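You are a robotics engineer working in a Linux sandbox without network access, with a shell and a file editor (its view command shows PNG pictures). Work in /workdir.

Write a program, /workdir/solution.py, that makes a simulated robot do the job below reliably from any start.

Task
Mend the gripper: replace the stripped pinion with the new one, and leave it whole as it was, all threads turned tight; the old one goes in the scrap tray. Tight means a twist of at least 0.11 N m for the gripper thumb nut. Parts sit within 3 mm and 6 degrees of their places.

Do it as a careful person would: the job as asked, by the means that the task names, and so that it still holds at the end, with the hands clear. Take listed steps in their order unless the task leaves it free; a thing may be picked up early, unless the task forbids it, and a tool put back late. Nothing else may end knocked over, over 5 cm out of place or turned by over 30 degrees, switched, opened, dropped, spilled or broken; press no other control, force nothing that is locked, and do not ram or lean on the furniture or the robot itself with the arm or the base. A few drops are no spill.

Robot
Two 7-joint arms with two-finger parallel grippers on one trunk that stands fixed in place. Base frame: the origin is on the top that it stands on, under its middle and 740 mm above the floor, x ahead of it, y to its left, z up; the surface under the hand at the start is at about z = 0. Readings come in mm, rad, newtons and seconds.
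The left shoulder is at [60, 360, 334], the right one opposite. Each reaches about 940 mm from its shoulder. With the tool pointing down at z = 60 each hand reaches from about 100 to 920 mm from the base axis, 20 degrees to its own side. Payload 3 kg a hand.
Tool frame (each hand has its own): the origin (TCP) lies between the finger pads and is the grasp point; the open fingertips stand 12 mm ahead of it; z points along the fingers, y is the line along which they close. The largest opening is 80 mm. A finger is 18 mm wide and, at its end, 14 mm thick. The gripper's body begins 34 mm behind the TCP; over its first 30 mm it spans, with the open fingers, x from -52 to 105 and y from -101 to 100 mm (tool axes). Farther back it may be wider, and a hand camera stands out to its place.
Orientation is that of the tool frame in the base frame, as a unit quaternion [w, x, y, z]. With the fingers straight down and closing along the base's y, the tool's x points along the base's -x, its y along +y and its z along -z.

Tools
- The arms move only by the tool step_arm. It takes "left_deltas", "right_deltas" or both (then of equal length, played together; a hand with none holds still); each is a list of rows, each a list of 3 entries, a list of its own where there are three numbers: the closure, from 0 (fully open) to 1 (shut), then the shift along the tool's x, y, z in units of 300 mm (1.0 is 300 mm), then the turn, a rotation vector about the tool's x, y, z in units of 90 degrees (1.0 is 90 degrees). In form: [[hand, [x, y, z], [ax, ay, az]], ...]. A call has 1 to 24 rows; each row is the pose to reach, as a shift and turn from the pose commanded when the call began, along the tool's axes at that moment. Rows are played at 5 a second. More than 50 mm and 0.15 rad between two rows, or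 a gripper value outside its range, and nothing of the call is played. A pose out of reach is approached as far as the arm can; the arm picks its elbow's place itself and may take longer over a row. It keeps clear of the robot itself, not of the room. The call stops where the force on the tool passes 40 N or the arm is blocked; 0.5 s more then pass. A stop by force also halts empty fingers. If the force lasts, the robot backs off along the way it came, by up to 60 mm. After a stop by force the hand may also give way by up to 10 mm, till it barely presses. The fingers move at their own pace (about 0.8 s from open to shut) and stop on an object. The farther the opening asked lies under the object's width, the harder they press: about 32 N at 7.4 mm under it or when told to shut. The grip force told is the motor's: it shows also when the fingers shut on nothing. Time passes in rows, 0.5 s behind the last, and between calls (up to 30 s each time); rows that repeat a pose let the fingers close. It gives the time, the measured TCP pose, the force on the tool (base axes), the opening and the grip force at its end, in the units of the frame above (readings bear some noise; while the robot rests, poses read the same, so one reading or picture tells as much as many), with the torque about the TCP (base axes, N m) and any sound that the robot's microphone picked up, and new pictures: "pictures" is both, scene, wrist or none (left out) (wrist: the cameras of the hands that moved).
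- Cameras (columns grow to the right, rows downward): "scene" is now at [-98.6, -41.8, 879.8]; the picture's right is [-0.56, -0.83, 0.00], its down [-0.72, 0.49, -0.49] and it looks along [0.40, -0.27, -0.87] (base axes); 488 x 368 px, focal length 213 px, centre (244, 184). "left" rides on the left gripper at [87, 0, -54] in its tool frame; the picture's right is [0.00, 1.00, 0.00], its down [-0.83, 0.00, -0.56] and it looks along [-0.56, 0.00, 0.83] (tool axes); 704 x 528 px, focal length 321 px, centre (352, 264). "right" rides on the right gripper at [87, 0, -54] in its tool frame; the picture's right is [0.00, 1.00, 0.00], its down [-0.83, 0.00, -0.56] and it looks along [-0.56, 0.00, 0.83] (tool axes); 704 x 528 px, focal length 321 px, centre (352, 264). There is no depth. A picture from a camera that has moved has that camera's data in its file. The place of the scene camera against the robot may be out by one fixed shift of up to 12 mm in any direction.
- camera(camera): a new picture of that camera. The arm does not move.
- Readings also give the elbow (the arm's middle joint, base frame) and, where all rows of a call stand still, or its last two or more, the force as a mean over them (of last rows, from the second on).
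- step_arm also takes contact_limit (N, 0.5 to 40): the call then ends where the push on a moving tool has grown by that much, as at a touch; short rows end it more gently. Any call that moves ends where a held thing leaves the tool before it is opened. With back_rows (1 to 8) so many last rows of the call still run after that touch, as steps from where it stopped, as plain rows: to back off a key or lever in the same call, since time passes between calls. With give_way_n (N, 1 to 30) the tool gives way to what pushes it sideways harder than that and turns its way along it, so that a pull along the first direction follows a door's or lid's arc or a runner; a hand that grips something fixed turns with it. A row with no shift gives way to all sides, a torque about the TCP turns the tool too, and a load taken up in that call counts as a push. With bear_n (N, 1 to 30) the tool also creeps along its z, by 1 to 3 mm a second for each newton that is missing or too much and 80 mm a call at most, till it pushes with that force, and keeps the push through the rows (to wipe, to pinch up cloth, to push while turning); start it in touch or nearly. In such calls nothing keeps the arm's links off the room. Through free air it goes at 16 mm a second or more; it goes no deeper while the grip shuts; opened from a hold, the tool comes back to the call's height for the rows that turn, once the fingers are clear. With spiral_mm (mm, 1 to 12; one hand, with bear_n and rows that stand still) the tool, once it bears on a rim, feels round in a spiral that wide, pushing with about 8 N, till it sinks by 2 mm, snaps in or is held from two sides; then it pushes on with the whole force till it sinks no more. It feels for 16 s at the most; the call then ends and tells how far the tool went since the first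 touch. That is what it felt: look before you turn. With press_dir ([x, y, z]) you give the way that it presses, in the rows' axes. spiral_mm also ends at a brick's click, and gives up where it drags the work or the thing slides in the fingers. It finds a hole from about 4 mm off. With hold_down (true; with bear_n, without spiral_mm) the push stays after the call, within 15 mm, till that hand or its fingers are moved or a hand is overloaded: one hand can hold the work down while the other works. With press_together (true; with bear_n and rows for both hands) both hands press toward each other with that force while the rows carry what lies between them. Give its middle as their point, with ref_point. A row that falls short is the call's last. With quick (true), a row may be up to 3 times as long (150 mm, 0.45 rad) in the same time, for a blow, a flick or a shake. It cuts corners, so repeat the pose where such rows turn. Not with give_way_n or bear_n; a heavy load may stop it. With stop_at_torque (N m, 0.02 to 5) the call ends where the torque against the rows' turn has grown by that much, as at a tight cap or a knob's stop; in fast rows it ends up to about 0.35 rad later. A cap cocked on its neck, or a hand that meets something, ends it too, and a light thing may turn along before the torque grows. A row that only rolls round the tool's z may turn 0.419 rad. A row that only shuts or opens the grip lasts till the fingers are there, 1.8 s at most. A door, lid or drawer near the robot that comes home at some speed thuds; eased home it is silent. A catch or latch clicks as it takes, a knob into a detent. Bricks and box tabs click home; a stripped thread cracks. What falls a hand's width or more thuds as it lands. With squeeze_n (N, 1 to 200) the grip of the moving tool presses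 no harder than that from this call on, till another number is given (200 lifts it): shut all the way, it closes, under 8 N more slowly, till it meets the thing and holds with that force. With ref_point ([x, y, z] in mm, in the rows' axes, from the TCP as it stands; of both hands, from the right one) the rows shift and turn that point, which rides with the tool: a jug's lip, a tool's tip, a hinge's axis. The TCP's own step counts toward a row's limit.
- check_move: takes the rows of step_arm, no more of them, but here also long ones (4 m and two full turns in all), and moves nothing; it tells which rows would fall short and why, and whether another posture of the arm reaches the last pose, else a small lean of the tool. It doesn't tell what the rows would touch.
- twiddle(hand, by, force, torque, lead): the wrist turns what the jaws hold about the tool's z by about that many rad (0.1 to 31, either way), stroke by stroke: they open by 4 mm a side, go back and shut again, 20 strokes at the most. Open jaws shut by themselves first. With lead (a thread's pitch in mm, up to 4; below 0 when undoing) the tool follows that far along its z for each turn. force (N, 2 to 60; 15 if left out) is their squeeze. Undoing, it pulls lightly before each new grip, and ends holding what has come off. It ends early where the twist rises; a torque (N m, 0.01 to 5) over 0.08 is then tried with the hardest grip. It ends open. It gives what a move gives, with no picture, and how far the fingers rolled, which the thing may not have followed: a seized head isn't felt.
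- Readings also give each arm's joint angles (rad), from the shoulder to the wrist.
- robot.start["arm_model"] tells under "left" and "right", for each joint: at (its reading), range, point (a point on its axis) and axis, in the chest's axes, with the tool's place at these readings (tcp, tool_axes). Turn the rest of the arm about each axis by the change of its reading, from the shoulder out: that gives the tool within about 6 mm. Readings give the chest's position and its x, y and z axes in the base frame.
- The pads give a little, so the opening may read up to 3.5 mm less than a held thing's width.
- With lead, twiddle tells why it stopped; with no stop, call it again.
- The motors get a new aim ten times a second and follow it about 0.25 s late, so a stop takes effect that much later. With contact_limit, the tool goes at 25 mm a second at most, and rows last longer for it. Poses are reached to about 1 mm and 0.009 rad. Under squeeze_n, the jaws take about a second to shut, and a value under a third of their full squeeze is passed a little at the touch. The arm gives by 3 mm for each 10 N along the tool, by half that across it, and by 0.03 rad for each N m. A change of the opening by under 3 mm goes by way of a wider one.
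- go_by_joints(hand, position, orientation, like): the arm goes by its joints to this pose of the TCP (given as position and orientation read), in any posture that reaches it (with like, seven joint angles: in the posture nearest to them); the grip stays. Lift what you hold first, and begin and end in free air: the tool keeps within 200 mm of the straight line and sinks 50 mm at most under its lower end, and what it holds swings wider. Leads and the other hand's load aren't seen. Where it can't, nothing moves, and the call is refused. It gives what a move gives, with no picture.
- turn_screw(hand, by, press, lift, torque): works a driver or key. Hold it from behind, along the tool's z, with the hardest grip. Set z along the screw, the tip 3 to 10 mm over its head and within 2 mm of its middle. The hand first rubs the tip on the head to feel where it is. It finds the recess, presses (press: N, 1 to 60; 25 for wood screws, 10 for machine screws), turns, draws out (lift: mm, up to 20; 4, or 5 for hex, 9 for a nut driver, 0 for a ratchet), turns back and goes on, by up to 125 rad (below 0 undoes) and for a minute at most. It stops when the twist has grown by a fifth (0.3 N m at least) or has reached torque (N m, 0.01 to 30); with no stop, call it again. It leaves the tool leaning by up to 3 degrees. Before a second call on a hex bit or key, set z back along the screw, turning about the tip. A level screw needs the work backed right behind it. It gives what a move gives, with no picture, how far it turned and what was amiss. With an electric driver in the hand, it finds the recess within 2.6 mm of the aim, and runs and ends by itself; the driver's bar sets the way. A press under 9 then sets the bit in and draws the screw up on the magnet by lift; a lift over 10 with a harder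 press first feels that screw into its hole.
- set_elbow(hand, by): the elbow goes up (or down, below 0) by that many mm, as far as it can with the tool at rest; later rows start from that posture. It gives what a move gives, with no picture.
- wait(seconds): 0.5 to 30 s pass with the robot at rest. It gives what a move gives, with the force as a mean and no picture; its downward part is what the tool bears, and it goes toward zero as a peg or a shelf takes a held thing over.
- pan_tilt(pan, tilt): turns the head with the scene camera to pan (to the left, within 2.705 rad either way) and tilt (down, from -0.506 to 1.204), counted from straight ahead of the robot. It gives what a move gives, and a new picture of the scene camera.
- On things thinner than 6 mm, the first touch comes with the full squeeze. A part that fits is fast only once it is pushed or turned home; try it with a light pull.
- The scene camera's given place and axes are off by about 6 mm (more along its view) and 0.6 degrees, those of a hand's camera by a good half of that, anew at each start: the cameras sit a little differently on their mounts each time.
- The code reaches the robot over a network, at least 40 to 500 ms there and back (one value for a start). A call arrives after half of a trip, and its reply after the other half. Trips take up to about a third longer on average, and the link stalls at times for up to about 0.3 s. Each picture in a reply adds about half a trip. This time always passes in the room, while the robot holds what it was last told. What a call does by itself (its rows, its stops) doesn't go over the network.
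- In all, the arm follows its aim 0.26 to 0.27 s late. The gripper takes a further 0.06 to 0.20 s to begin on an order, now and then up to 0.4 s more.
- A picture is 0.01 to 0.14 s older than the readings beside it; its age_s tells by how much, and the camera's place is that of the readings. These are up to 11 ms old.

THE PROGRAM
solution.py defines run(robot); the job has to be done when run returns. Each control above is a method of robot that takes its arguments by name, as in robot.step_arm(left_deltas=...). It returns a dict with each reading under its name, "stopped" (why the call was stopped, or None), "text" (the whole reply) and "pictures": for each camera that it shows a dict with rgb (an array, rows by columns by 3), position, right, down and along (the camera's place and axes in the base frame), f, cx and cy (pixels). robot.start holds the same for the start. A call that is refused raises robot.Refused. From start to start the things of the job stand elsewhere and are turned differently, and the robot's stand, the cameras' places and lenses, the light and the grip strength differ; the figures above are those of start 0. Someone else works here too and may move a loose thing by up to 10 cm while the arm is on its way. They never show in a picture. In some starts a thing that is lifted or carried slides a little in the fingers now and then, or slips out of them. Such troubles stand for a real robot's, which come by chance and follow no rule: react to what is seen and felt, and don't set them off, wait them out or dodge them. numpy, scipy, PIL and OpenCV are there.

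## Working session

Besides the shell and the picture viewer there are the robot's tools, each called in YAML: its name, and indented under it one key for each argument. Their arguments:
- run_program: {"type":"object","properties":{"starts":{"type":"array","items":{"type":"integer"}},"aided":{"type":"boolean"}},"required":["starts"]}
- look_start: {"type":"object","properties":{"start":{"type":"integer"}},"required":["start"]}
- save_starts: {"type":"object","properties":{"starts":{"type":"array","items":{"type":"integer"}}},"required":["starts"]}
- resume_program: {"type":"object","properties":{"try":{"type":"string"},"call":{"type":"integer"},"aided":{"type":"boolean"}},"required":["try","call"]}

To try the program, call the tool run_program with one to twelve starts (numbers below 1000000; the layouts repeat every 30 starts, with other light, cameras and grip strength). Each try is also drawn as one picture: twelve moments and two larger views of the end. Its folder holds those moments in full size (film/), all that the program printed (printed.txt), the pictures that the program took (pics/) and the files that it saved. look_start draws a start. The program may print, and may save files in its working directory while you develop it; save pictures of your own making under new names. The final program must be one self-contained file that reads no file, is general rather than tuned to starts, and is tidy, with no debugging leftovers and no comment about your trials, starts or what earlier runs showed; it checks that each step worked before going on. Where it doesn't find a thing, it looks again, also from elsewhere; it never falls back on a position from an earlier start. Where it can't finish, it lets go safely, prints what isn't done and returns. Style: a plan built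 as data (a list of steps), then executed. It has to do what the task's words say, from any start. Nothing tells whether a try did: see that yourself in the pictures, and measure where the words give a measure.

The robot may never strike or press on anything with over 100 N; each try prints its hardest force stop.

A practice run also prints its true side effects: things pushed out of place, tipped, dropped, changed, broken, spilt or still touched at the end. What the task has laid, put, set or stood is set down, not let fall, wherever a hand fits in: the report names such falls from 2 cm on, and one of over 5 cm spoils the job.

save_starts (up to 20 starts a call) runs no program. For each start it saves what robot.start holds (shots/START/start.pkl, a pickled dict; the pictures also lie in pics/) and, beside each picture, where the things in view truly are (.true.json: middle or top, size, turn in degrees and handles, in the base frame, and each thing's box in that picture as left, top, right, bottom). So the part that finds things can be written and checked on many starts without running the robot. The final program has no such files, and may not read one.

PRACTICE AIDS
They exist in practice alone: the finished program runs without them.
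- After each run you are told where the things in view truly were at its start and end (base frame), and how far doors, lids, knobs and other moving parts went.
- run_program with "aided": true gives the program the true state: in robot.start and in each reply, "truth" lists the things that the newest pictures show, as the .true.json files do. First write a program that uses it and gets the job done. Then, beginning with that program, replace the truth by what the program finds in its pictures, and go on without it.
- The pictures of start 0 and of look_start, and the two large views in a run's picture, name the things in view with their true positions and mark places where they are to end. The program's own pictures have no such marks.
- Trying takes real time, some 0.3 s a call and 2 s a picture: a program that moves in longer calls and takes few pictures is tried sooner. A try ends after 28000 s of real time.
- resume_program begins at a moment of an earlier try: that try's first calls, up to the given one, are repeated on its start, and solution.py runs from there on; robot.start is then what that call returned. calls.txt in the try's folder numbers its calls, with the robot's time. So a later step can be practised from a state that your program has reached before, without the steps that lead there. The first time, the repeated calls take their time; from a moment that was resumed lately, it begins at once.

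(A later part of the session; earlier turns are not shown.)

```bash
cd /workdir/dev; cat src/c_hand.py; cat tools.py t42.py ed.py r.py w.py drop.py dbg.py
```

```text
# ---------------------------------------------------------------- Moving

class Hand:
    """One arm. `aim` is the pose last commanded, `pose` the one last measured.

    `load` is the part in its fingers, `hold` that part's pose in the tool frame and `held` its width there.
    """
    OPEN = 80

    def __init__(self, robot, side):
        self.robot, self.side = robot, side
        self.outward = 1 if side == 'left' else -1
        self.shoulder = np.array([60.0, 360.0 * self.outward])
        self.mount, self.calibrated = np.eye(4), False
        self.rest = pointing(self.point(380, 0.45 * self.outward, 390), 0.45 * self.outward)
        self.load = self.hold = self.held = None
        self.read(robot.start)
        self.aim, self.opening = self.pose, self.OPEN

    def read(self, reply):
        w, x, y, z = reply[self.side + '_orientation']
        self.pose = frame(reply[self.side + '_position'], Rotation.from_quat([x, y, z, w]).as_rotvec())
        self.width, self.push = reply[self.side + '_grip_width'], reply[self.side + '_wrist_force'][2]
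        self.joints, self.reply = reply[self.side + '_joint angles'], reply

    def polar(self, point):
        """A point's distance and bearing from the shoulder, and its height."""
        x, y = point[:2] - self.shoulder
        return np.array([np.hypot(x, y), np.arctan2(y, x), point[2]])

    def point(self, distance, bearing, z):
        return np.r_[self.shoulder + distance * np.array([np.cos(bearing), np.sin(bearing)]), z]

    def easy_yaw(self, point):
        """The yaw at which the last joint is in the middle of its range."""
        return self.polar(point)[1] - self.outward * PI / 4

    def yaw(self, pose):
        easy = self.easy_yaw(pose[:3, 3])
        return easy + wrap(heading(pose) - easy)

    def eased(self, pose):
        """Poses near this one at which the arm moves freely; none if it does so here."""
        place = self.polar(pose[:3, 3])
        frees = [np.clip(place, (340, -widest, 0), (640, widest, 500)) for widest in (1.0, 0.5)]
        return [] if np.allclose(place, frees[0]) else [frame(self.point(*free) - pose[:3, 3]) @ pose for free in frees]

    def line(self, start, goal, pace=40):
        """Poses from start to goal, `pace` mm apart, that swing round the shoulder."""
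        a, b = self.polar(start[:3, 3]), self.polar(goal[:3, 3])
        spin = self.yaw(goal) - self.yaw(start)
        lean = rotvec(inv(flat(0, 0, 0, spin) @ start) @ goal)
        count = int(max(norm((b - a) * (1, max(a[0], b[0]), 1)) / pace, (abs(spin) + norm(lean)) / 0.14)) + 1
        poses = []
        for t in np.arange(1, count + 1) / count:
            pose = flat(0, 0, 0, t * spin) @ start @ frame(turn=t * lean)
            pose[:3, 3] = self.point(*(a + t * (b - a)))
            poses.append(pose)
        return poses

    def rows(self, poses, opening):
        steps = [inv(self.aim) @ pose for pose in poses]
        return {self.side + '_deltas': [[1 - opening / self.OPEN, (step[:3, 3] / 300).tolist(),
                                         (rotvec(step) / (PI / 2)).tolist()] for step in steps]}

    def reaches(self, poses):
        some = poses[::-int(np.ceil(len(poses) / 24))][::-1]
        try:
            return 'every row is in reach' in self.robot.check_move(**self.rows(some, self.opening))['text']
        except self.robot.Refused:
            return False

    def follow(self, poses, opening=None, **options):
        """Go through the poses. Tells whether a touch or twist named in `options` ended the move."""
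        if opening is not None and not self.load:
            self.opening = opening
        for first in range(0, len(poses), 24):
            some = poses[first:first + 24]
            self.read(self.robot.step_arm(**self.rows(some, self.opening), **options))
            stop, short = self.reply['stopped'] or '', 'out of reach' in self.reply['text']
            self.aim = self.pose if stop or short or 'bear_n' in options else some[-1]
            if self.load and ('left the tool' in stop or self.width < self.held - 4.5):
                part, self.load = self.load, None
                part.pose, part.known = flat(*self.pose[:2, 3], 0, heading(self.pose @ self.hold)), False
                raise Fault(f'the {part.name} slipped out of the fingers')
            if 'asked' in stop:
                return True
            if stop or short:
                raise Halt(stop or 'a pose was out of reach')
        return False

    def go(self, goal=None, opening=None, pace=40, **options):
        return self.follow(self.line(self.aim, self.aim if goal is None else goal, pace), opening, **options)

    def swivel(self):
        """Much rolling of the wrist lets the elbow creep sideways, which narrows the arm's reach."""
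        return max(abs(self.joints[2]), abs(self.joints[4]) - 0.4)

    def raise_elbow(self):
        if self.swivel() > 0.9:
            self.read(self.robot.set_elbow(hand=self.side, by=120))

    def unwind(self):
        """Go through free air to the place of rest, into a posture with the elbow on top."""
        x, y, z, w = Rotation.from_matrix(self.rest[:3, :3]).as_quat().tolist()
        self.read(self.robot.go_by_joints(hand=self.side, position=self.rest[:3, 3].tolist(), orientation=[w, x, y, z],
                                          like=[-heading(self.rest), -0.4, 0, 2.4, 0, 1.2, 0]))
        self.aim = self.pose if self.reply['stopped'] else self.rest

    def settle(self, goal):
        """Take out what the arm stands off the goal."""
        for _ in range(5):
            error, twist = goal[:3, 3] - self.pose[:3, 3], rotvec(inv(self.pose) @ goal)
            if norm(error[:2]) < 0.3 and abs(error[2]) < 1 and norm(twist) < 0.008:
                return
            self.go(frame(0.7 * error) @ self.aim @ frame(turn=0.5 * twist))

    def rub(self, goal, width, twist):
        """Bear lightly on the load and rub it round about the goal, so that it sinks in where it fits."""
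        centre = raised(goal, self.aim[2, 3] - goal[2, 3])
        pivot = frame((centre @ self.hold)[:3, 3])
        poses = []
        for phase in np.arange(1, 25) * PI / 24:
            swell = np.sqrt(abs(np.sin(phase)))
            offset = flat(*swell * np.array([width * np.cos(7 * phase), width * np.sin(7 * phase), 0, twist * np.sin(4 * phase)]))
            poses.append(pivot @ offset @ inv(pivot) @ centre)
        self.follow(poses, bear_n=4)

    def close_on(self, part, width=None):
        width, opening = width or part.width, self.opening
        self.follow([self.aim] * 2, max(width - 8.5, 0))
        if abs(self.width - width) > max(3, 0.18 * width):
            self.go(opening=opening)
            raise Fault(f'the fingers did not close on the {part.name}')
        self.held = self.width

    def lift_force(self):
        """The mean upward force on the tool at rest."""
        self.follow([self.aim] * 8)
        return self.reply[self.side + '_mean force'][2]

    def look(self):
        self.follow([self.aim], pictures='wrist')
        y = self.width / 2
        finger = [prism(oblong(10.5, 8, y=y + 7.5), -9, 13.5),
                  prism(oblong(12, 14, y=y + 20), -40, -6, oblong(11, 8, y=y + 9))]
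        fingers = [carry(self.pose, solid * (1, side, 1)) for solid in finger for side in (1, -1)]
        return View(self.reply['pictures'][self.side], self.mount, fingers)

    def lowest(self, tool):
        """How high the load's lowest point is with the tool at this pose."""
        return carry(tool @ self.hold, self.load.shape.points)[:, 2].min()

    def standing(self, spot, yaw, pitch):
        """The tool's pose at which its load, or else a fingertip, comes down on the spot."""
        tool = pointing((0, 0, 0), yaw, pitch)
        lowest = min(self.lowest(tool), *carry(tool, [(-10, 0, 14), (10, 0, 14)])[:, 2])
        x, y, _ = carry(tool @ self.hold, self.load.shape.middle)
        return frame(spot[:3, 3] - (x, y, lowest)) @ tool

    def clearance(self, pose, opening, tops):
        """How far the hand at this pose stays from the bench and from obstacles, given by their tops."""
        half = opening / 2
        boxes = [(-10, 10, half + 14, 12), (-12, 12, half + 24, -6), (-35, 35, 101, -34), (-52, 105, 50, -34)]
        if self.load:
            x, y, z = carry(self.hold, self.load.shape.points).T
            boxes.append((x.min() - 1, x.max() + 1, abs(y).max() + 1, z.max()))
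        x, y, z = carry(inv(pose), tops[norm(tops[:, :2] - pose[:2, 3], axis=1) < 220]).T
        gaps = [np.max([near - x, x - far, abs(y) - wide, z - front], 0).min(initial=99) for near, far, wide, front in boxes]
        lowest = min(carry(pose, ring(oblong((far - near) / 2, wide, x=(far + near) / 2), front))[:, 2].min()
                     for near, far, wide, front in boxes[:4])
        return min(gaps) if lowest > 1 else -1


class Strokes:
    """A hand that stands at a thumb nut and turns it, stroke by stroke, between two yaws.

    It presses down all the while, for nothing else keeps the housing from turning along.
    `depth` is how far below its grip it has to aim for that; the arm's give differs with its posture.
    """

    def __init__(self, hand, nut, top, low, high):
        self.hand, self.nut, self.low, self.high = hand, nut, low, high
        self.top, self.turned, self.halts = top, 0.0, 0
        self.press, self.depth = 17.0, 3.0
        self.place = hand.aim[:3, 3] - (0, 0, top)

    def at(self, yaw, dz=0.0):
        return pointing(self.place + (0, 0, self.top + dz), yaw)

    def roll(self, yaw, step, dz=0.0, rise=0.0, **options):
        hand, start = self.hand, self.hand.yaw(self.hand.aim)
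        count = int(abs(yaw - start) / step) + 1
        return hand.follow([self.at(start + (yaw - start) * t, dz + rise * t) for t in np.arange(1, count + 1) / count], **options)

    def bear_down(self, yaw):
        hand = self.hand
        hand.follow([self.at(yaw, -self.depth * share) for share in (0, 0.4, 0.8, 1)], self.nut.width - 8.5)
        if abs(hand.width - self.nut.width) > 3:
            raise Fault(f'the fingers did not close on the {self.nut.name}')
        while hand.push < self.press - 3 and self.depth < 7:
            self.depth += 1
            hand.go(self.at(yaw, -self.depth))
        if hand.push > self.press + 4:
            self.depth -= 1
            hand.go(self.at(yaw, -self.depth))

    def give_in(self, target):
        """After a halt on the way to the target yaw: press less, or keep short of that place."""
        yaw = self.hand.yaw(self.hand.pose)
        self.halts += 1
        if self.hand.reply['stopped']:
            self.press, self.depth = max(self.press - 2, 13), max(self.depth - 2, 2)
        elif target > yaw:
            self.high = yaw - 0.15
        else:
            self.low = yaw + 0.15
        if self.halts > 5 or self.high - self.low < 0.45:
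            raise Fault(f'the hand is hindered in turning the {self.nut.name}')

    def stroke(self, turn, step, **options):
        """One stroke, which undoes the nut if `turn` is above 0. Tells whether the twist ended it."""
        hand, tight = self.hand, False
        start = target = (self.low + self.high - turn) / 2
        hand.raise_elbow()
        try:
            self.roll(start, 0.4)
            self.bear_down(start)
            target = start + turn
            tight = self.roll(target, step, -self.depth, self.top_after(turn) - self.top, **options)
        except Halt:
            self.give_in(target)
        turned = 0 if target == start else hand.yaw(hand.aim) - start
        self.top, self.turned = self.top_after(turned), self.turned + turned
        hand.go(self.at(hand.yaw(hand.aim)))
        hand.go(opening=self.nut.opening)
        return tight

    def top_after(self, turn):
        return np.clip(self.top + LEAD * turn / (2 * PI), TIGHT_TOP, LOOSE_TOP)

    def wind(self, turns, step, **options):
        end = self.turned + turns * 2 * PI
        while abs(left := end - self.turned) > 0.1:
            if self.stroke(left / np.ceil(abs(left) / (self.high - self.low)), step, **options):
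                return True
        return False

    def draw_up(self):
        """Run the nut down: briskly at first, and slowly where it may come snug. Tells whether it did."""
        brisk = max((self.top - TIGHT_TOP) / LEAD - 1.3, 0)
        self.wind(-brisk, 0.4, stop_at_torque=TIGHT[1])
        return self.wind(-3, 0.12, stop_at_torque=SNUG)

    def is_free(self):
        """Lift the nut a little: while the thread still holds, the housing hangs on it."""
        hand, middle = self.hand, self.at((self.low + self.high) / 2)
        hand.go(middle)
        empty = hand.lift_force()
        hand.close_on(self.nut)
        hand.go(raised(middle, 4), pace=2)
        free = hand.lift_force() > empty - 0.9
        if not free:
            hand.go(middle, pace=2)
            hand.go(opening=self.nut.opening)
        return free
import pickle,glob,json,time,numpy as np
np.set_printoptions(precision=2,suppress=True,linewidth=200)
for f in sorted(glob.glob('/workdir/dev/src/*.py')): exec(compile(open(f).read(),f,'exec'))
from data import load,pic,T,S
CAM=frame((87,0,-54)); CAM[:3,:3]=np.c_[[0,1,0],[-.8273,0,-.5618],[-.5618,0,.8273]]
def view_of(p,width=80,mount=np.eye(4)):
    c=np.eye(4); c[:3,:3]=np.c_[p['right'],p['down'],p['along']]; c[:3,3]=p['position']; tool=c@inv(CAM); w=width/2-2
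    f=[carry(tool,s*np.array([1,k,1])) for k in (1,-1) for s in (prism(oblong(12.5,11,y=w+9.5),-9,15.5),prism(oblong(14,17,y=w+22),-40,-6,oblong(13,11,y=w+11)))]
    return View(p,mount,f)
def sheet(ims,cols,size=400,out='/tmp/m1.png',h=None):
    h=h or size
    W=np.zeros((h*((len(ims)+cols-1)//cols),size*cols,3),np.uint8)
    for k,im in enumerate(ims):
        s=min(size/im.shape[1],h/im.shape[0]); im=cv2.resize(im,None,fx=s,fy=s,interpolation=cv2.INTER_AREA if s<1 else cv2.INTER_CUBIC)[:h,:size]
        W[k//cols*h:k//cols*h+im.shape[0],k%cols*size:k%cols*size+im.shape[1]]=im
    cv2.imwrite(out,W[...,::-1])
def dots(v,shape,pose,pad=25,k=4,reach=3):
    p,n,d,_=v.outline(shape,pose,reach); at=v.project(carry(pose,p)); e=at+n*(d-(at*n).sum(1))[:,None]
    al=v.project(carry(pose,shape.points)); lo=np.maximum(al.min(0)-pad,0).astype(int); hi=(al.max(0)+pad).astype(int)
    im=cv2.resize(np.uint8(255*(v.rgb[lo[1]:hi[1],lo[0]:hi[0]]/255.)**.6),None,fx=k,fy=k,interpolation=cv2.INTER_CUBIC)
    for a,b in zip(at,e):
        cv2.circle(im,tuple(np.int32((a-lo+.5)*k)),2,(0,255,255),-1); cv2.circle(im,tuple(np.int32((b-lo+.5)*k)),2,(255,0,255),-1)
    return im
def looks(run):
    L=[]
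    with open(f'/workdir/runs/{run}/looks.pkl','rb') as f:
        while True:
            try: L.append(pickle.load(f))
            except EOFError: return L
def lview(l):
    p={**l['pic'],'rgb':cv2.imdecode(l['pic']['rgb'],1)}; y=l['width']/2
    class R: pass
    h=Hand.__new__(Hand); h.side=l['side']; h.pose=l['pose']; h.width=l['width']; h.mount=l['mount']; h.reply={'pictures':{l['side']:p}}; h.follow=lambda *a,**k:None; h.aim=None
    return Hand.look(h)
def jawx(l):
    tr=l['truth']; h=[t for t in tr if t['name']=='gripper housing']; j=[t for t in tr if 'jaw' in t['name']]
    pin=[t for t in tr if 'pinion' in t['name'] and 'board' not in t['name'] and 44<t['centre'][2]<52]
    if len(j)<2: return None
    d=np.array(j[0]['centre'][:2])-j[1]['centre'][:2]; a=np.radians(j[0]['yaw'])
    return round(float(d@[np.cos(a),np.sin(a)])/2,1), j[0]['yaw'], [int(wrap(p['yaw']-j[0]['yaw'],30)) for p in pin]
from tools import *
import types
def job_at(run,call,start=3):
    d=pickle.load(open(f'/workdir/shots/{start}/start.pkl','rb'))
    class R:
        start=d; Refused=KeyError
        def check_move(s,**k): return {'text':'every row is in reach'}
    job=Job(R())
    with open(f'/workdir/runs/{run}/states.pkl','rb') as f:
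        bench=pickle.load(f)
        while True:
            c,title,st=pickle.load(f)
            if c==call: break
    job.bench=Bench.__new__(Bench); job.bench.__dict__.update(bench)
    for h,x in zip(job.hands,st['hands']):
        h.__dict__.update(x); h.load=next((p for p in job.parts if p.name==x['load']),None)
    job.hand,job.worker=(next((h for h in job.hands if h.side==st[k]),None) for k in ('hand','worker'))
    job.housing.pose,job.tray.pose=st['housing'],st['tray']
    for p,x in zip(job.parts,st['parts']): p.__dict__.update(x)
    job.__dict__.update(st['job']); return job
if __name__=='__main__':
    job=job_at('031_start33',166); h=job.hand; nut=job.nuts[1]
    job.housing.pose=flat(314.5,51.9,0,np.radians(110.1))
    h.load=nut; nut.fitted=False; h.held=23; h.hold=inv(pointing((0,0,18),0)); h.aim=pointing((353.6,64.6,97),np.radians(54.5))
    for spot in job.spots(nut,h):
        goal=job.choose([h.standing(spot,y,0) for y in np.arange(16)*PI/8],35,margin=15)
        print(spot[:2,3],goal is not None)
        if goal is not None: break
    path=job.way(job.hover(goal),23); tops=job.obstacles()
    for p in path: print(p[:3,3],round(heading(p),2),carry(inv(job.housing.pose),p[:3,3]),round(h.clearance(p,23,tops),1))
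A, B, C, D = ['/workdir/dev/src/' + n for n in ('a_geometry.py', 'b_vision.py', 'c_hand.py', 'd_job.py')]
def sub(path, old, new):
    s = open(path).read()
    assert s.count(old) == 1, (path, old[:60], s.count(old))
    open(path, 'w').write(s.replace(old, new))
def cut(path, start, end, new):
    s = open(path).read()
    assert s.count(start) == 1, (path, start[:60], s.count(start))
    a = s.index(start); b = s.index(end, a)
    open(path, 'w').write(s[:a] + new + s[b:])
_CASES = {789.9: ('033_start12', 568, 1), 578.9: ('033_start5', 421, 1), 821.7: ('033_start10', 623, 1), 588.4: ('033_start9', 384, 1), 332.2: ('033_start0', 240, 1)}
_run1 = run
def run(robot):
    global _RESUME
    _RESUME = _CASES[min(_CASES, key=lambda t: abs(t - robot.start['time_s']))]
    _run1(robot)
_WHICH='bridge'; _SEED=11

# ======== practice of recovery: the fingers are opened over the housing
_WHICH = None
def _regain(job, part):
    job.locate(part); job.use(job.worker)
    if part.fitted: (job.unscrew if part in job.nuts else job.take_out)(part)
    else: (job.seize if part is job.old else job.fetch)(part)
def _fumble(job, part, rng):
    hand = job.hand
    if not hand.load: return
    if not job.held_square(): return
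    def upright(turn):
        seat = job.housing.pose @ part.seat @ turn
        tool = pointing((0, 0, 0), heading(seat @ inv(hand.hold)))
        return frame(seat[:3, 3] - carry(tool, hand.hold[:3, 3])) @ tool
    goal, view = job.approach_housing(lambda: job.between_jaws(part, map(upright, part.turns())), like=part.as_before(job.housing.pose @ part.seat))
    kind = rng.choice(['over', 'low', 'lane', 'lane', 'lane'])
    if kind == 'over': pose = frame((*rng.normal(0, 1.5, 2), 0)) @ job.hover(goal)
    elif kind == 'low': pose = frame((*rng.normal(0, 1.0, 2), part.lead_in * rng.uniform(0.5, 1.3))) @ goal
    else:
        out = job.outlets(hand.aim)[-2:]
        gate = min(out, key=lambda o: apart(o[0], hand.aim) if part in job.nuts else apart(o[0], job.housing.pose) * (-1 if part is job.bridge else rng.normal()))[0]
        pose = frame((gate - hand.aim)[:3, 3] * rng.uniform(0.1, 0.75)) @ hand.aim
        if hand.clearance(pose, hand.held, job.obstacles()) < 6 or not hand.reaches(hand.line(hand.aim, pose)): pose = hand.aim
    if kind == 'low': pose = raised(pose, max(part.lead_in + 2 - (pose[2, 3] - goal[2, 3]), 0))
    hand.go(pose)
    P('FUMBLE', part.name, kind, carry(inv(job.housing.pose), (hand.pose @ hand.hold)[:3, 3]))
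    hand.load = None; hand.follow([hand.aim] * 2, part.width + 10)
    part.pose, part.known = flat(*hand.pose[:2, 3], 0), False
    job.recover()
_plan0 = _make_plan
def _make_plan(job):
    plan = _plan0(job); rng = np.random.default_rng(int(abs(job.hands[0].pose[:3, 3].sum() + job.hands[1].pose[0, 3]) * 10) + _SEED)
    which = _WHICH or rng.choice(['nut', 'bridge', 'pinion'])
    def loop(part, n): return [s for k in range(n) for s in ((f'regain {part.name} {k}', _regain, job, part), (f'fumble {part.name} {k}', _fumble, job, part, rng))]
    if which == 'nut': return plan[:3] + loop(job.nuts[0], 4) + plan[12:14]
    if which == 'bridge': return plan[:8] + loop(job.bridge, 4) + [plan[11]]
    return plan[:9] + loop(job.old, 2) + plan[9:10] + loop(job.new, 2) + plan[10:11]
_SEED = 0


# ======== development tracing
import pickle, traceback, functools
np.set_printoptions(precision=1, suppress=True, linewidth=220)
_out = None; _depth = 0; _now = dict(t=0, truth=[], q=0, n=0, calls=0); _looks = []; _job = None
def P(*a):
    global _out
    _out = _out or open('out.txt', 'w')
    print('%6.1f c%-4d' % (_now['t'], _now['calls']), ' ' * _depth, *a, file=_out, flush=True)
_NAMES = {'gripper housing': 'gripper housing', 'scrap tray': 'scrap tray', 'first thumb nut': 'gripper thumb nut', 'second thumb nut': 'gripper thumb nut',
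          'bearing bridge': 'bearing bridge', 'stripped pinion': 'stripped pinion', 'new pinion': 'pinion'}
def _ps(p): return '(%.1f %.1f %.1f y%.1f t%.0f)' % (*p[:3, 3], np.degrees(heading(p)), np.degrees(tilt(p)))
def _err(thing, pose=None):
    pose = thing.pose if pose is None else pose
    c = carry(pose, (0, 0, 33 if thing.shape is HOUSING else thing.shape.height / 2))
    ts = [t for t in _now['truth'] if t['name'] == _NAMES[thing.name]]
    if not ts: return 'notruth'
    t = min(ts, key=lambda t: norm(c - t['centre']))
    dy = np.degrees(wrap(heading(pose) - np.radians(t['yaw'] + (90 if thing.shape is BRIDGE else 0)), thing.shape.period)) if thing.shape.period else 0
    return 'err%s y%.0f T%d' % (c - t['centre'], dy, t['tilt'])
def _s(a):
    if isinstance(a, Thing): return a.name
    if isinstance(a, Hand): return a.side
    if isinstance(a, np.ndarray): return _ps(a) if a.shape == (4, 4) else str(a)
    if isinstance(a, (float, np.floating)): return '%.2f' % a
    if isinstance(a, (int, str, bool, np.bool_, type(None))): return str(a)
    if isinstance(a, tuple): return ','.join(map(_s, a))
    return '.'
def _trace(cls, name, before=True, after=None):
    f = getattr(cls, name)
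    @functools.wraps(f)
    def g(self, *a, **k):
        global _depth
        head = name + ' ' + ' '.join(map(_s, a))
        if before: P(head)
        _depth += 1
        try: r = f(self, *a, **k)
        finally: _depth -= 1
        if after: P(('' if before else head) + ' ->', _s(r), after(self, *a))
        return r
    setattr(cls, name, g)
_fit = fit
def fit(*a, **k):
    m = _fit(*a, **k); _now['q'] = m.quality; return m
_best = best
def best(ms):
    m = _best(ms); _now['q'] = m.quality; return m
_look = Hand.look
def _look2(self):
    v = _look(self); _now['truth'] = self.reply.get('truth', []); _now['n'] += 1
    p = self.reply['pictures'][self.side]
    _looks.append(dict(n=_now['n'], t=_now['t'], side=self.side, pose=self.pose, width=self.width, mount=self.mount, truth=_now['truth'], load=self.load and self.load.name, hold=self.hold,
                       housing=_job.housing.pose, parts={q.name: q.pose for q in _job.parts}, pic={**p, 'rgb': cv2.imencode('.jpg', p['rgb'], [cv2.IMWRITE_JPEG_QUALITY, 98, cv2.IMWRITE_JPEG_SAMPLING_FACTOR, cv2.IMWRITE_JPEG_SAMPLING_FACTOR_444])[1]}))
    with open('looks.pkl', 'ab') as f: pickle.dump(_looks[-1], f)
    return v
Hand.look = _look2
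_q = lambda: 'q%.2f #%d' % (_now['q'], _now['n'])
def _jaws(s):
    return 'jaws' + str([round(float((inv(s.housing.pose) @ np.r_[t['centre'], 1])[0]), 1) for t in _now['truth'] if 'jaw' in t['name']])
for _n in ('remove', 'scrap', 'install', 'run_down', 'tighten', 'inspect', 'retreat', 'recover', 'find', 'fetch', 'mesh', 'topple', 'put_down', 'put_in', 'take_out', 'pick_up', 'unscrew', 'note_state', 'restore', 'shift_jaw', 'make_room', 'arrange', 'put_back', 'slide_housing'):
    if hasattr(Job, _n): _trace(Job, _n)
_trace(Job, 'survey', after=lambda s: ' '.join(t.name[-6:] + _ps(t.pose) for t in (s.housing, s.tray, s.new)) + ' worker ' + s.worker.side)
_trace(Job, 'calibrate', after=lambda s: '%s %s %s %s %s' % (s.hand.side, _q(), s.hand.mount[:3, 3], np.degrees(rotvec(s.hand.mount)), _err(s.housing)))
_trace(Job, 'track', False, lambda s, t, v: '%s %s %s %s' % (_q(), _ps(t.pose), _err(t), _jaws(s) if t is s.housing else ''))
def _rel(s, thing):
    ts = [t for t in _now['truth'] if t['name'] == _NAMES[thing.name]]
    if not ts: return ''
    t = min(ts, key=lambda t: norm(thing.pose[:2, 3] - t['centre'][:2]))
    return 'rel%s' % carry(inv(s.housing.pose), t['centre']).round()
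_trace(Job, 'examine', False, lambda s, t, p, *_: '%s %s %s %s %s' % (_q(), _ps(t.pose), _err(t), _rel(s, t), 'FITTED' * bool(t.fitted)))
_trace(Job, 'check_hold', False, lambda s, v: '%s hold%s %s' % (_q(), s.hand.hold[:3, 3], _err(s.hand.load, s.hand.pose @ s.hand.hold)))
_trace(Job, 'check_seat', False, lambda s, p, v: '%s %s' % (_q(), _err(p, s.housing.pose @ p.seat)))
_trace(Job, 'lift', False, lambda s, p, pose: 'w%.1f hold%s inhand%.0f lean%.0f' % (s.hand.width, s.hand.hold[:3, 3], 180 - np.degrees(tilt(s.hand.hold)), 180 - np.degrees(tilt(s.hand.aim))))
_trace(Job, 'let_go', False, lambda s: '')
_trace(Job, 'jaw_places', False, lambda s: '')
_trace(Job, 'in_tray', False, lambda s, p: '')
_trace(Strokes, 'is_free', False, lambda s: 'depth %.0f' % s.depth)
_trace(Strokes, 'give_in', False, lambda s, t: 'span %.1f..%.1f depth %.0f' % (s.low, s.high, s.depth))
_lf = Hand.lift_force
def _lf2(self):
    f = _lf(self); P('Fz', f, 'z', self.pose[2, 3]); return f
Hand.lift_force = _lf2
_sinit = Strokes.__init__
def _sinit2(self, hand, nut, top, low, high):
    _sinit(self, hand, nut, top, low, high); P('span %.1f..%.1f' % (low, high), 'top %.1f' % top, 'z', hand.pose[2, 3])
Strokes.__init__ = _sinit2
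class _Robot:
    def __init__(self, robot): self.robot = robot; self.start = robot.start; self.Refused = robot.Refused
    def check_move(self, **k):
        _now['calls'] += 1
        r = self.robot.check_move(**k)
        if 'every row is in reach' not in r['text']: P('   x', r['text'][26:150].replace('\n', ' '))
        return r
    def set_elbow(self, **k):
        _now['calls'] += 1; j = _job.hand.joints[:3]; r = self.robot.set_elbow(**k); P('   elbow', j, r[k['hand'] + '_joint angles'][:3], r['stopped'] or ''); return r
    def go_by_joints(self, **k):
        _now['calls'] += 1; j = _job.hand.joints; r = self.robot.go_by_joints(**k); P('   joints', j, r[k['hand'] + '_joint angles'], r['stopped'] or ''); return r
    def step_arm(self, **k):
        _now['calls'] += 1
        r = self.robot.step_arm(**k); _now['t'] = r['time_s']; side = 'left' if 'left_deltas' in k else 'right'
        o = {a: b for a, b in k.items() if 'deltas' not in a and a != 'pictures'}
        snd = [l for l in r['text'].split('\n') if 'sound' in l.lower() or 'heard' in l.lower()]
        if r['stopped'] or snd or 'bear_n' in o or o.get('stop_at_torque', 0) > .15 or 'out of reach' in r['text']:
            w, x, y, z = r[side + '_orientation']
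            P('   !', o, (r['stopped'] or '')[11:62], r[side + '_position'], 'yaw %.2f' % heading(frame(turn=Rotation.from_quat([x, y, z, w]).as_rotvec())), 'F', r[side + '_wrist_force'], 'w', r[side + '_grip_width'], *snd)
        return r
def _state(job):
    keep = lambda o, ks: {k: getattr(o, k) for k in ks}
    return dict(hands=[{**keep(h, ('mount', 'calibrated', 'hold', 'held', 'aim', 'opening')), 'load': h.load and h.load.name} for h in job.hands],
                hand=job.hand and job.hand.side, worker=job.worker and job.worker.side, housing=job.housing.pose, tray=job.tray.pose,
                parts=[keep(p, ('pose', 'seat', 'fitted', 'known', 'handle')) for p in job.parts],
                job=keep(job, ('home', 'left_at', 'jaw_homes', 'bad_spots', 'places')))
def _restore(job, run, call):
    with open(f'/workdir/runs/{run}/states.pkl', 'rb') as f:
        bench = pickle.load(f)
        while True:
            c, title, st = pickle.load(f)
            if c == call: break
    job.bench = Bench.__new__(Bench); job.bench.__dict__.update(bench)
    for h, d in zip(job.hands, st['hands']):
        h.__dict__.update(d); h.load = next((p for p in job.parts if p.name == d['load']), None)
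    job.hand, job.worker = (next((h for h in job.hands if h.side == st[k]), None) for k in ('hand', 'worker'))
    job.housing.pose, job.tray.pose = st['housing'], st['tray']; job.handiest = job.worker
    for p, d in zip(job.parts, st['parts']): p.__dict__.update(d)
    job.__dict__.update(st['job']); _now['calls'] = call
    return title
def attempt(title, action, *arguments):
    if _job.bench is not None and title != 'free the hand':
        with open('states.pkl', 'ab') as f:
            if f.tell() == 0: pickle.dump(_job.bench.__dict__, f)
            pickle.dump((_now['calls'], title, _state(_job)), f)
        P('STEP', title, _job.hand and _job.hand.joints[:3])
    try:
        action(*arguments)
    except (Fault, _job.hands[0].robot.Refused) as fault:
        print(f'Could not {title}: {str(fault)[:100]}'); P('FAULT', title, fault, _job.hand and _job.hand.joints); return False
    except Exception:
        P(traceback.format_exc()); raise
    return True
_jinit = Job.__init__
def _jinit2(self, robot):
    global _job
    _jinit(self, robot); _job = self
Job.__init__ = _jinit2
_RESUME = None
_make_plan = make_plan
def make_plan(job):
    plan = _make_plan(job)
    if _RESUME:
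        titles = [t for t, *_ in plan]; first = titles.index(_restore(job, *_RESUME[:2]))
        plan = plan[first:first + _RESUME[2]]
    return plan
_run = run
def run(robot):
    _run(_Robot(robot)); P('END', 'drift', _ps(inv(_job.home) @ _job.housing.pose) if _job.home is not None else '')
```

```bash
cd /workdir/dev; cat run.sh o.sh dr.sh; cat sm.py; grep -n "examine\|FUMBLE\|FAULT" ../runs/041_start1284/out.txt | head -30; grep -n "examine\|FUMBLE\|FAULT\|slipped" ../runs/041_start1268/out.txt | head -20; grep -n "force on\|!.*stop" ../runs/041_start1265/out.txt | head
```

```text
#!/bin/bash
cd /workdir/dev; PYTHONPATH=$PYTHONPATH:/workdir/dev python3 "$@"
#!/bin/bash
# o.sh START [from] [to]: trace of the newest run of a start, without reach checks
grep -v "   x " $(ls -d /workdir/runs/*_start$1 | tail -1)/out.txt | sed 's/   */ /g' | cut -c1-${W:-170} | sed -n "${2:-1},${3:-200}p"
#!/bin/bash
# dr.sh NNN [start]: the recovery lines of a batch
for d in /workdir/runs/$1_start${2:-*}; do echo "== ${d##*/}"; awk '/FUMBLE/{on=1} on' $d/out.txt | grep -E "FUMBLE|examine|lift |FAULT|END|Traceback|Error|left the tool|passed its" | sed -E 's/  +/ /g; s/^ ?[0-9.]+ //; s/(first|second) thumb //g; s/bearing //g; s/examine ([a-z ]+) \[[^]]*\]/ex/; s/lift [a-z ]+ \([^)]*\) -> None/lift/' | cut -c1-${W:-130}; done
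import sys,re,glob
for d in sorted(glob.glob('/workdir/runs/%s_start*'%sys.argv[1]),key=lambda d:int(d.split('start')[1])):
    L=open(d+'/out.txt').read().split('\n'); out=[]; last=None; step=''
    for l in L:
        if 'survey' not in l and 'worker' in l: out.append(l.split('worker ')[1][0].upper())
        if 'STEP' in l: step=''.join(w[0] for w in l.split('STEP ')[1].split('[')[0].replace('the ','').split())
        m=re.search(r'track gripper housing . -> True q\S+ #\d+ \((\S+) (\S+) \S+ y(\S+)',l)
        if m:
            y=float(m[3])
            if last is not None and abs(y-last)>2.5: out.append('%+.0f'%((y-last+90)%180-90))
            last=y
        if 'span' in l: a,b=map(float,re.search(r'span (\S+)\.\.(\S+)',l).groups()); out.append('[%s %.1f]'%(step,b-a) if b-a<3.1 else '[%s]'%step)
        if 'jaw_places' in l: out.append('J'+re.sub(r'\s+',' ',l.split('->')[1].strip()))
        if 'shift_jaw' in l: out.append('shift')
        if 'slide_housing' in l: out.append('SLIDE')
        if 'bear_n' in l: out.append('rub:'+step+'@%s'%re.search(r'\[\S+ \S+ (\S+)\]',l)[1])
        if 'give_in' in l: out.append('halt')
        if '   elbow' in l: out.append('e')
        if '   joints' in l: out.append('JOINTS')
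        if 'left the tool' in l or 'slipped' in l: out.append('DROP')
        if 'FAULT' in l: out.append('F!')
        if 'END' in l: out.append(l.split()[0]+'s '+l.split('drift')[1])
    print(d.split('_')[1],' '.join(out))
73: 432.6 c360   FUMBLE bearing bridge low [ 2.1 -1.7 67.1]
81: 465.7 c381    examine bearing bridge [305.8  21.9   0. ] -> False q0.19 #33 (305.8 21.9 0.0 y-0.0 t0) err[ 30.8   5.9 -57.1] y81 T90 rel[15. -0. 61.] 
92: 522.3 c424    examine bearing bridge [297.5  18.3   0. ] -> False q0.12 #44 (305.8 21.9 0.0 y-0.0 t0) err[ 30.8   5.9 -57.1] y81 T90 rel[15. -0. 61.] 
101: 585.3 c461    examine bearing bridge [305.8  21.9   0. ] -> False q0.20 #54 (305.8 21.9 0.0 y-0.0 t0) err[ 30.8   5.9 -57.1] y81 T90 rel[16. -0. 61.] 
102: 618.6 c482   FAULT regain bearing bridge 1 the bearing bridge is not to be found [0.6, -0.162, 0.126, 2.128, 0.023, 1.175, -0.014]
108: 644.9 c498    examine bearing bridge [305.8  21.9   0. ] -> False q0.11 #65 (305.8 21.9 0.0 y-0.0 t0) err[ 30.8   5.9 -57.1] y81 T90 rel[16. -0. 61.] 
114: 721.4 c540    examine bearing bridge [305.8  21.9   0. ] -> False q0.08 #76 (305.8 21.9 0.0 y-0.0 t0) err[ 30.8   5.9 -57.1] y81 T90 rel[16. -0. 61.] 
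142: 768.1 c597    examine bearing bridge [295.8  17.3   0. ] -> False q0.15 #86 (305.8 21.9 0.0 y-0.0 t0) err[ 30.8   5.9 -57.1] y81 T90 rel[16. -0. 61.] 
143: 768.1 c597   FAULT regain bearing bridge 1 the bearing bridge is not to be found [0.902, 0.171, 0.105, 2.581, -0.054, 0.391, 1.489]
151: 810.5 c617    examine bearing bridge [305.8  21.9   0. ] -> False q0.08 #90 (305.8 21.9 0.0 y-0.0 t0) err[ 30.8   5.9 -57.1] y81 T90 rel[16. -0. 61.] 
162: 868.4 c660    examine bearing bridge [296.3  17.9   0. ] -> False q0.10 #101 (305.8 21.9 0.0 y-0.0 t0) err[ 30.8   5.9 -57.1] y81 T90 rel[16. -0. 61.] 
168: 913.3 c681    examine bearing bridge [305.8  21.9   0. ] -> False q0.12 #105 (305.8 21.9 0.0 y-0.0 t0) err[ 30.8   5.9 -57.1] y81 T90 rel[16. -0. 61.] 
169: 945.6 c702   FAULT regain bearing bridge 1 the bearing bridge is not to be found [0.305, -0.175, 0.403, 2.128, 0.073, 1.176, -0.056]
175: 971.6 c718    examine bearing bridge [305.8  21.9   0. ] -> False q0.19 #116 (305.8 21.9 0.0 y-0.0 t0) err[ 30.8   5.9 -57.1] y81 T90 rel[16. -0. 61.] 
181:1047.3 c760    examine bearing bridge [305.8  21.9   0. ] -> False q0.17 #127 (305.8 21.9 0.0 y-0.0 t0) err[ 30.8   5.9 -57.1] y81 T90 rel[16. -0. 61.] 
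192:1105.8 c803    examine bearing bridge [296.   16.8   0. ] -> False q0.11 #138 (305.8 21.9 0.0 y-0.0 t0) err[ 30.8   5.9 -57.1] y81 T90 rel[16. -0. 61.] 
193:1105.8 c803   FAULT regain bearing bridge 1 the bearing bridge is not to be found [0.798, 0.03, 0.211, 2.585, -0.017, 0.527, -1.937]
203:1141.6 c823    examine bearing bridge [305.8  21.9   0. ] -> False q0.11 #142 (305.8 21.9 0.0 y-0.0 t0) err[ 30.8   5.9 -57.1] y81 T90 rel[16. -0. 61.] 
231:1188.6 c880    examine bearing bridge [295.3  16.9   0. ] -> False q0.17 #152 (305.8 21.9 0.0 y-0.0 t0) err[ 30.8   5.9 -57.1] y81 T90 rel[16. -0. 61.] 
235:1242.7 c899    examine bearing bridge [305.8  21.9   0. ] -> False q0.20 #156 (305.8 21.9 0.0 y-0.0 t0) err[ 30.8   5.9 -57.1] y81 T90 rel[16. -0. 61.] 
236:1275.8 c920   FAULT regain bearing bridge 1 the bearing bridge is not to be found [0.267, -0.176, 0.44, 2.128, 0.08, 1.178, -0.061]
242:1302.3 c936    examine bearing bridge [305.8  21.9   0. ] -> False q0.12 #167 (305.8 21.9 0.0 y-0.0 t0) err[ 30.8   5.9 -57.1] y81 T90 rel[16. -0. 61.] 
248:1379.5 c978    examine bearing bridge [305.8  21.9   0. ] -> False q0.11 #178 (305.8 21.9 0.0 y-0.0 t0) err[ 30.8   5.9 -57.1] y81 T90 rel[16. -0. 61.] 
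259:1435.8 c1021   examine bearing bridge [296.3  17.6   0. ] -> False q0.12 #189 (305.8 21.9 0.0 y-0.0 t0) err[ 30.8   5.9 -57.1] y81 T90 rel[16. -0. 61.] 
260:1435.8 c1021  FAULT regain bearing bridge 1 the bearing bridge is not to be found [0.649, 0.037, 0.36, 2.58, -0.031, 0.527, -1.927]
270:1470.1 c1041   examine bearing bridge [305.8  21.9   0. ] -> False q0.18 #193 (305.8 21.9 0.0 y-0.0 t0) err[ 30.8   5.9 -57.1] y81 T90 rel[16. -0. 61.] 
298:1515.7 c1098   examine bearing bridge [295.9  17.7   0. ] -> False q0.09 #203 (305.8 21.9 0.0 y-0.0 t0) err[ 30.8   5.9 -57.1] y81 T90 rel[16. -0. 61.] 
302:1568.0 c1117   examine bearing bridge [305.8  21.9   0. ] -> False q0.10 #207 (305.8 21.9 0.0 y-0.0 t0) err[ 30.8   5.9 -57.1] y81 T90 rel[16. -0. 61.] 
303:1600.3 c1138  FAULT regain bearing bridge 1 the bearing bridge is not to be found [0.304, -0.182, 0.407, 2.133, 0.077, 1.178, -0.056]
72: 432.1 c350   FAULT fumble bearing bridge 0 the bearing bridge slipped out of the fingers [1.808, 0.548, -0.75, 2.18, 0.642, 0.644, 0.909]
79: 464.4 c368    examine bearing bridge [ 341.1 -114.5    0. ] -> False q0.15 #30 (341.1 -114.5 0.0 y-162.1 t0) err[ 15.1 -16.5 -57.1] y-89 T90 rel[ 19. -18.  61.] 
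86: 516.1 c407    examine bearing bridge [ 332.5 -125.7    0. ] -> False q0.11 #41 (341.1 -114.5 0.0 y-162.1 t0) err[ 15.1 -16.5 -57.1] y-89 T90 rel[ 19. -18.  61.] 
97: 582.1 c446    examine bearing bridge [ 341.1 -114.5    0. ] -> False q0.13 #51 (341.1 -114.5 0.0 y-162.1 t0) err[ 15.1 -16.5 -57.1] y-89 T90 rel[ 18. -19.  61.] 
98: 606.0 c461    examine bearing bridge [680.5  40.    0. ] -> False q0.13 #56 (341.1 -114.5 0.0 y-162.1 t0) err[ 15.1 -16.5 -57.1] y-89 T90 rel[ 18. -19.  61.] 
120: 639.2 c506    examine bearing bridge [341.  -89.3   0. ] -> False q0.14 #64 (341.1 -114.5 0.0 y-162.1 t0) err[ 15.1 -16.5 -57.1] y-89 T90 rel[ 18. -19.  61.] 
121: 639.2 c506   FAULT regain bearing bridge 1 the bearing bridge is not to be found [0.293, 0.068, 0.452, 2.754, -0.115, 0.323, 1.536]
129: 681.4 c526    examine bearing bridge [ 341.1 -114.5    0. ] -> False q0.16 #68 (341.1 -114.5 0.0 y-162.1 t0) err[ 15.1 -16.5 -57.1] y-89 T90 rel[ 18. -19.  61.] 
130: 711.9 c545    examine bearing bridge [677.8  38.1   0. ] -> False q0.16 #74 (341.1 -114.5 0.0 y-162.1 t0) err[ 15.1 -16.5 -57.1] y-89 T90 rel[ 18. -19.  61.] 
141: 758.7 c582    examine bearing bridge [342.2 -96.3   0. ] -> False q0.14 #83 (341.1 -114.5 0.0 y-162.1 t0) err[ 15.1 -16.5 -57.1] y-89 T90 rel[ 18. -19.  61.] 
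148: 806.8 c604    examine bearing bridge [ 341.1 -114.5    0. ] -> False q0.12 #87 (341.1 -114.5 0.0 y-162.1 t0) err[ 15.1 -16.5 -57.1] y-89 T90 rel[ 18. -19.  61.] 
155: 857.6 c643    examine bearing bridge [ 331.5 -123.6    0. ] -> False q0.09 #98 (341.1 -114.5 0.0 y-162.1 t0) err[ 15.1 -16.5 -57.1] y-89 T90 rel[ 18. -19.  61.] 
156: 857.6 c643   FAULT regain bearing bridge 1 the bearing bridge is not to be found [0.063, 0.539, 1.011, 2.169, -0.667, 0.784, -1.848]
164: 891.1 c661    examine bearing bridge [ 341.1 -114.5    0. ] -> False q0.12 #102 (341.1 -114.5 0.0 y-162.1 t0) err[ 15.1 -16.5 -57.1] y-89 T90 rel[ 18. -19.  61.] 
165: 923.0 c679    examine bearing bridge [ 342.1 -108.7    0. ] -> False q0.10 #108 (341.1 -114.5 0.0 y-162.1 t0) err[ 15.1 -16.5 -57.1] y-89 T90 rel[ 18. -19.  61.] 
177: 990.2 c721    examine bearing bridge [ 341.1 -114.5    0. ] -> False q0.12 #117 (341.1 -114.5 0.0 y-162.1 t0) err[ 15.1 -16.5 -57.1] y-89 T90 rel[ 18. -19.  61.] 
178:1008.3 c733    examine bearing bridge [695.9  75.8   0. ] -> False q0.12 #121 (341.1 -114.5 0.0 y-162.1 t0) err[ 15.1 -16.5 -57.1] y-89 T90 rel[ 18. -19.  61.] 
200:1044.5 c778    examine bearing bridge [341.1 -89.9   0. ] -> False q0.16 #129 (341.1 -114.5 0.0 y-162.1 t0) err[ 15.1 -16.5 -57.1] y-89 T90 rel[ 18. -19.  61.] 
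201:1044.5 c778   FAULT regain bearing bridge 1 the bearing bridge is not to be found [1.112, 0.07, -0.339, 2.754, 0.066, 0.321, 1.393]
209:1086.5 c798    examine bearing bridge [ 341.1 -114.5    0. ] -> False q0.08 #133 (341.1 -114.5 0.0 y-162.1 t0) err[ 15.1 -16.5 -57.1] y-89 T90 rel[ 18. -19.  61.] 
23:  73.8 c78         ! {} row 1 (right hand): the force on the tool passed it [240.4, 33.3, 70.9] yaw 2.50 F [-0.9, -1.2, 1.1] w 23.0
33: 221.3 c162        ! {'contact_limit': 2.5} row 6 (right hand): the force on the tool changed b [430.2, 120.1, 16.9] yaw 0.00 F [0.3, 0.0, 1.6] w 22.7
52: 394.2 c287        ! {'contact_limit': 2.5} row 6 (right hand): the force on the tool changed b [370.2, 165.0, 18.6] yaw -2.76 F [-1.1, -1.0, -0.3] w 22.7
90: 511.7 c373        ! {'contact_limit': 2.5} row 6 (right hand): the force on the tool changed b [460.5, -265.9, 15.0] yaw 1.57 F [0.7, -0.5, 0.6] w 27.5
115: 610.2 c448        ! {'contact_limit': 2.5} row 6 (right hand): the force on the tool changed b [460.6, -254.6, 14.7] yaw 0.79 F [0.1, -0.3, 1.2] w 27.5
138: 690.4 c508        ! {'contact_limit': 2.5} row 7 (right hand): the force on the tool changed b [473.7, -241.2, 14.3] yaw 0.78 F [-0.5, -0.9, -0.4] w 27.2
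```

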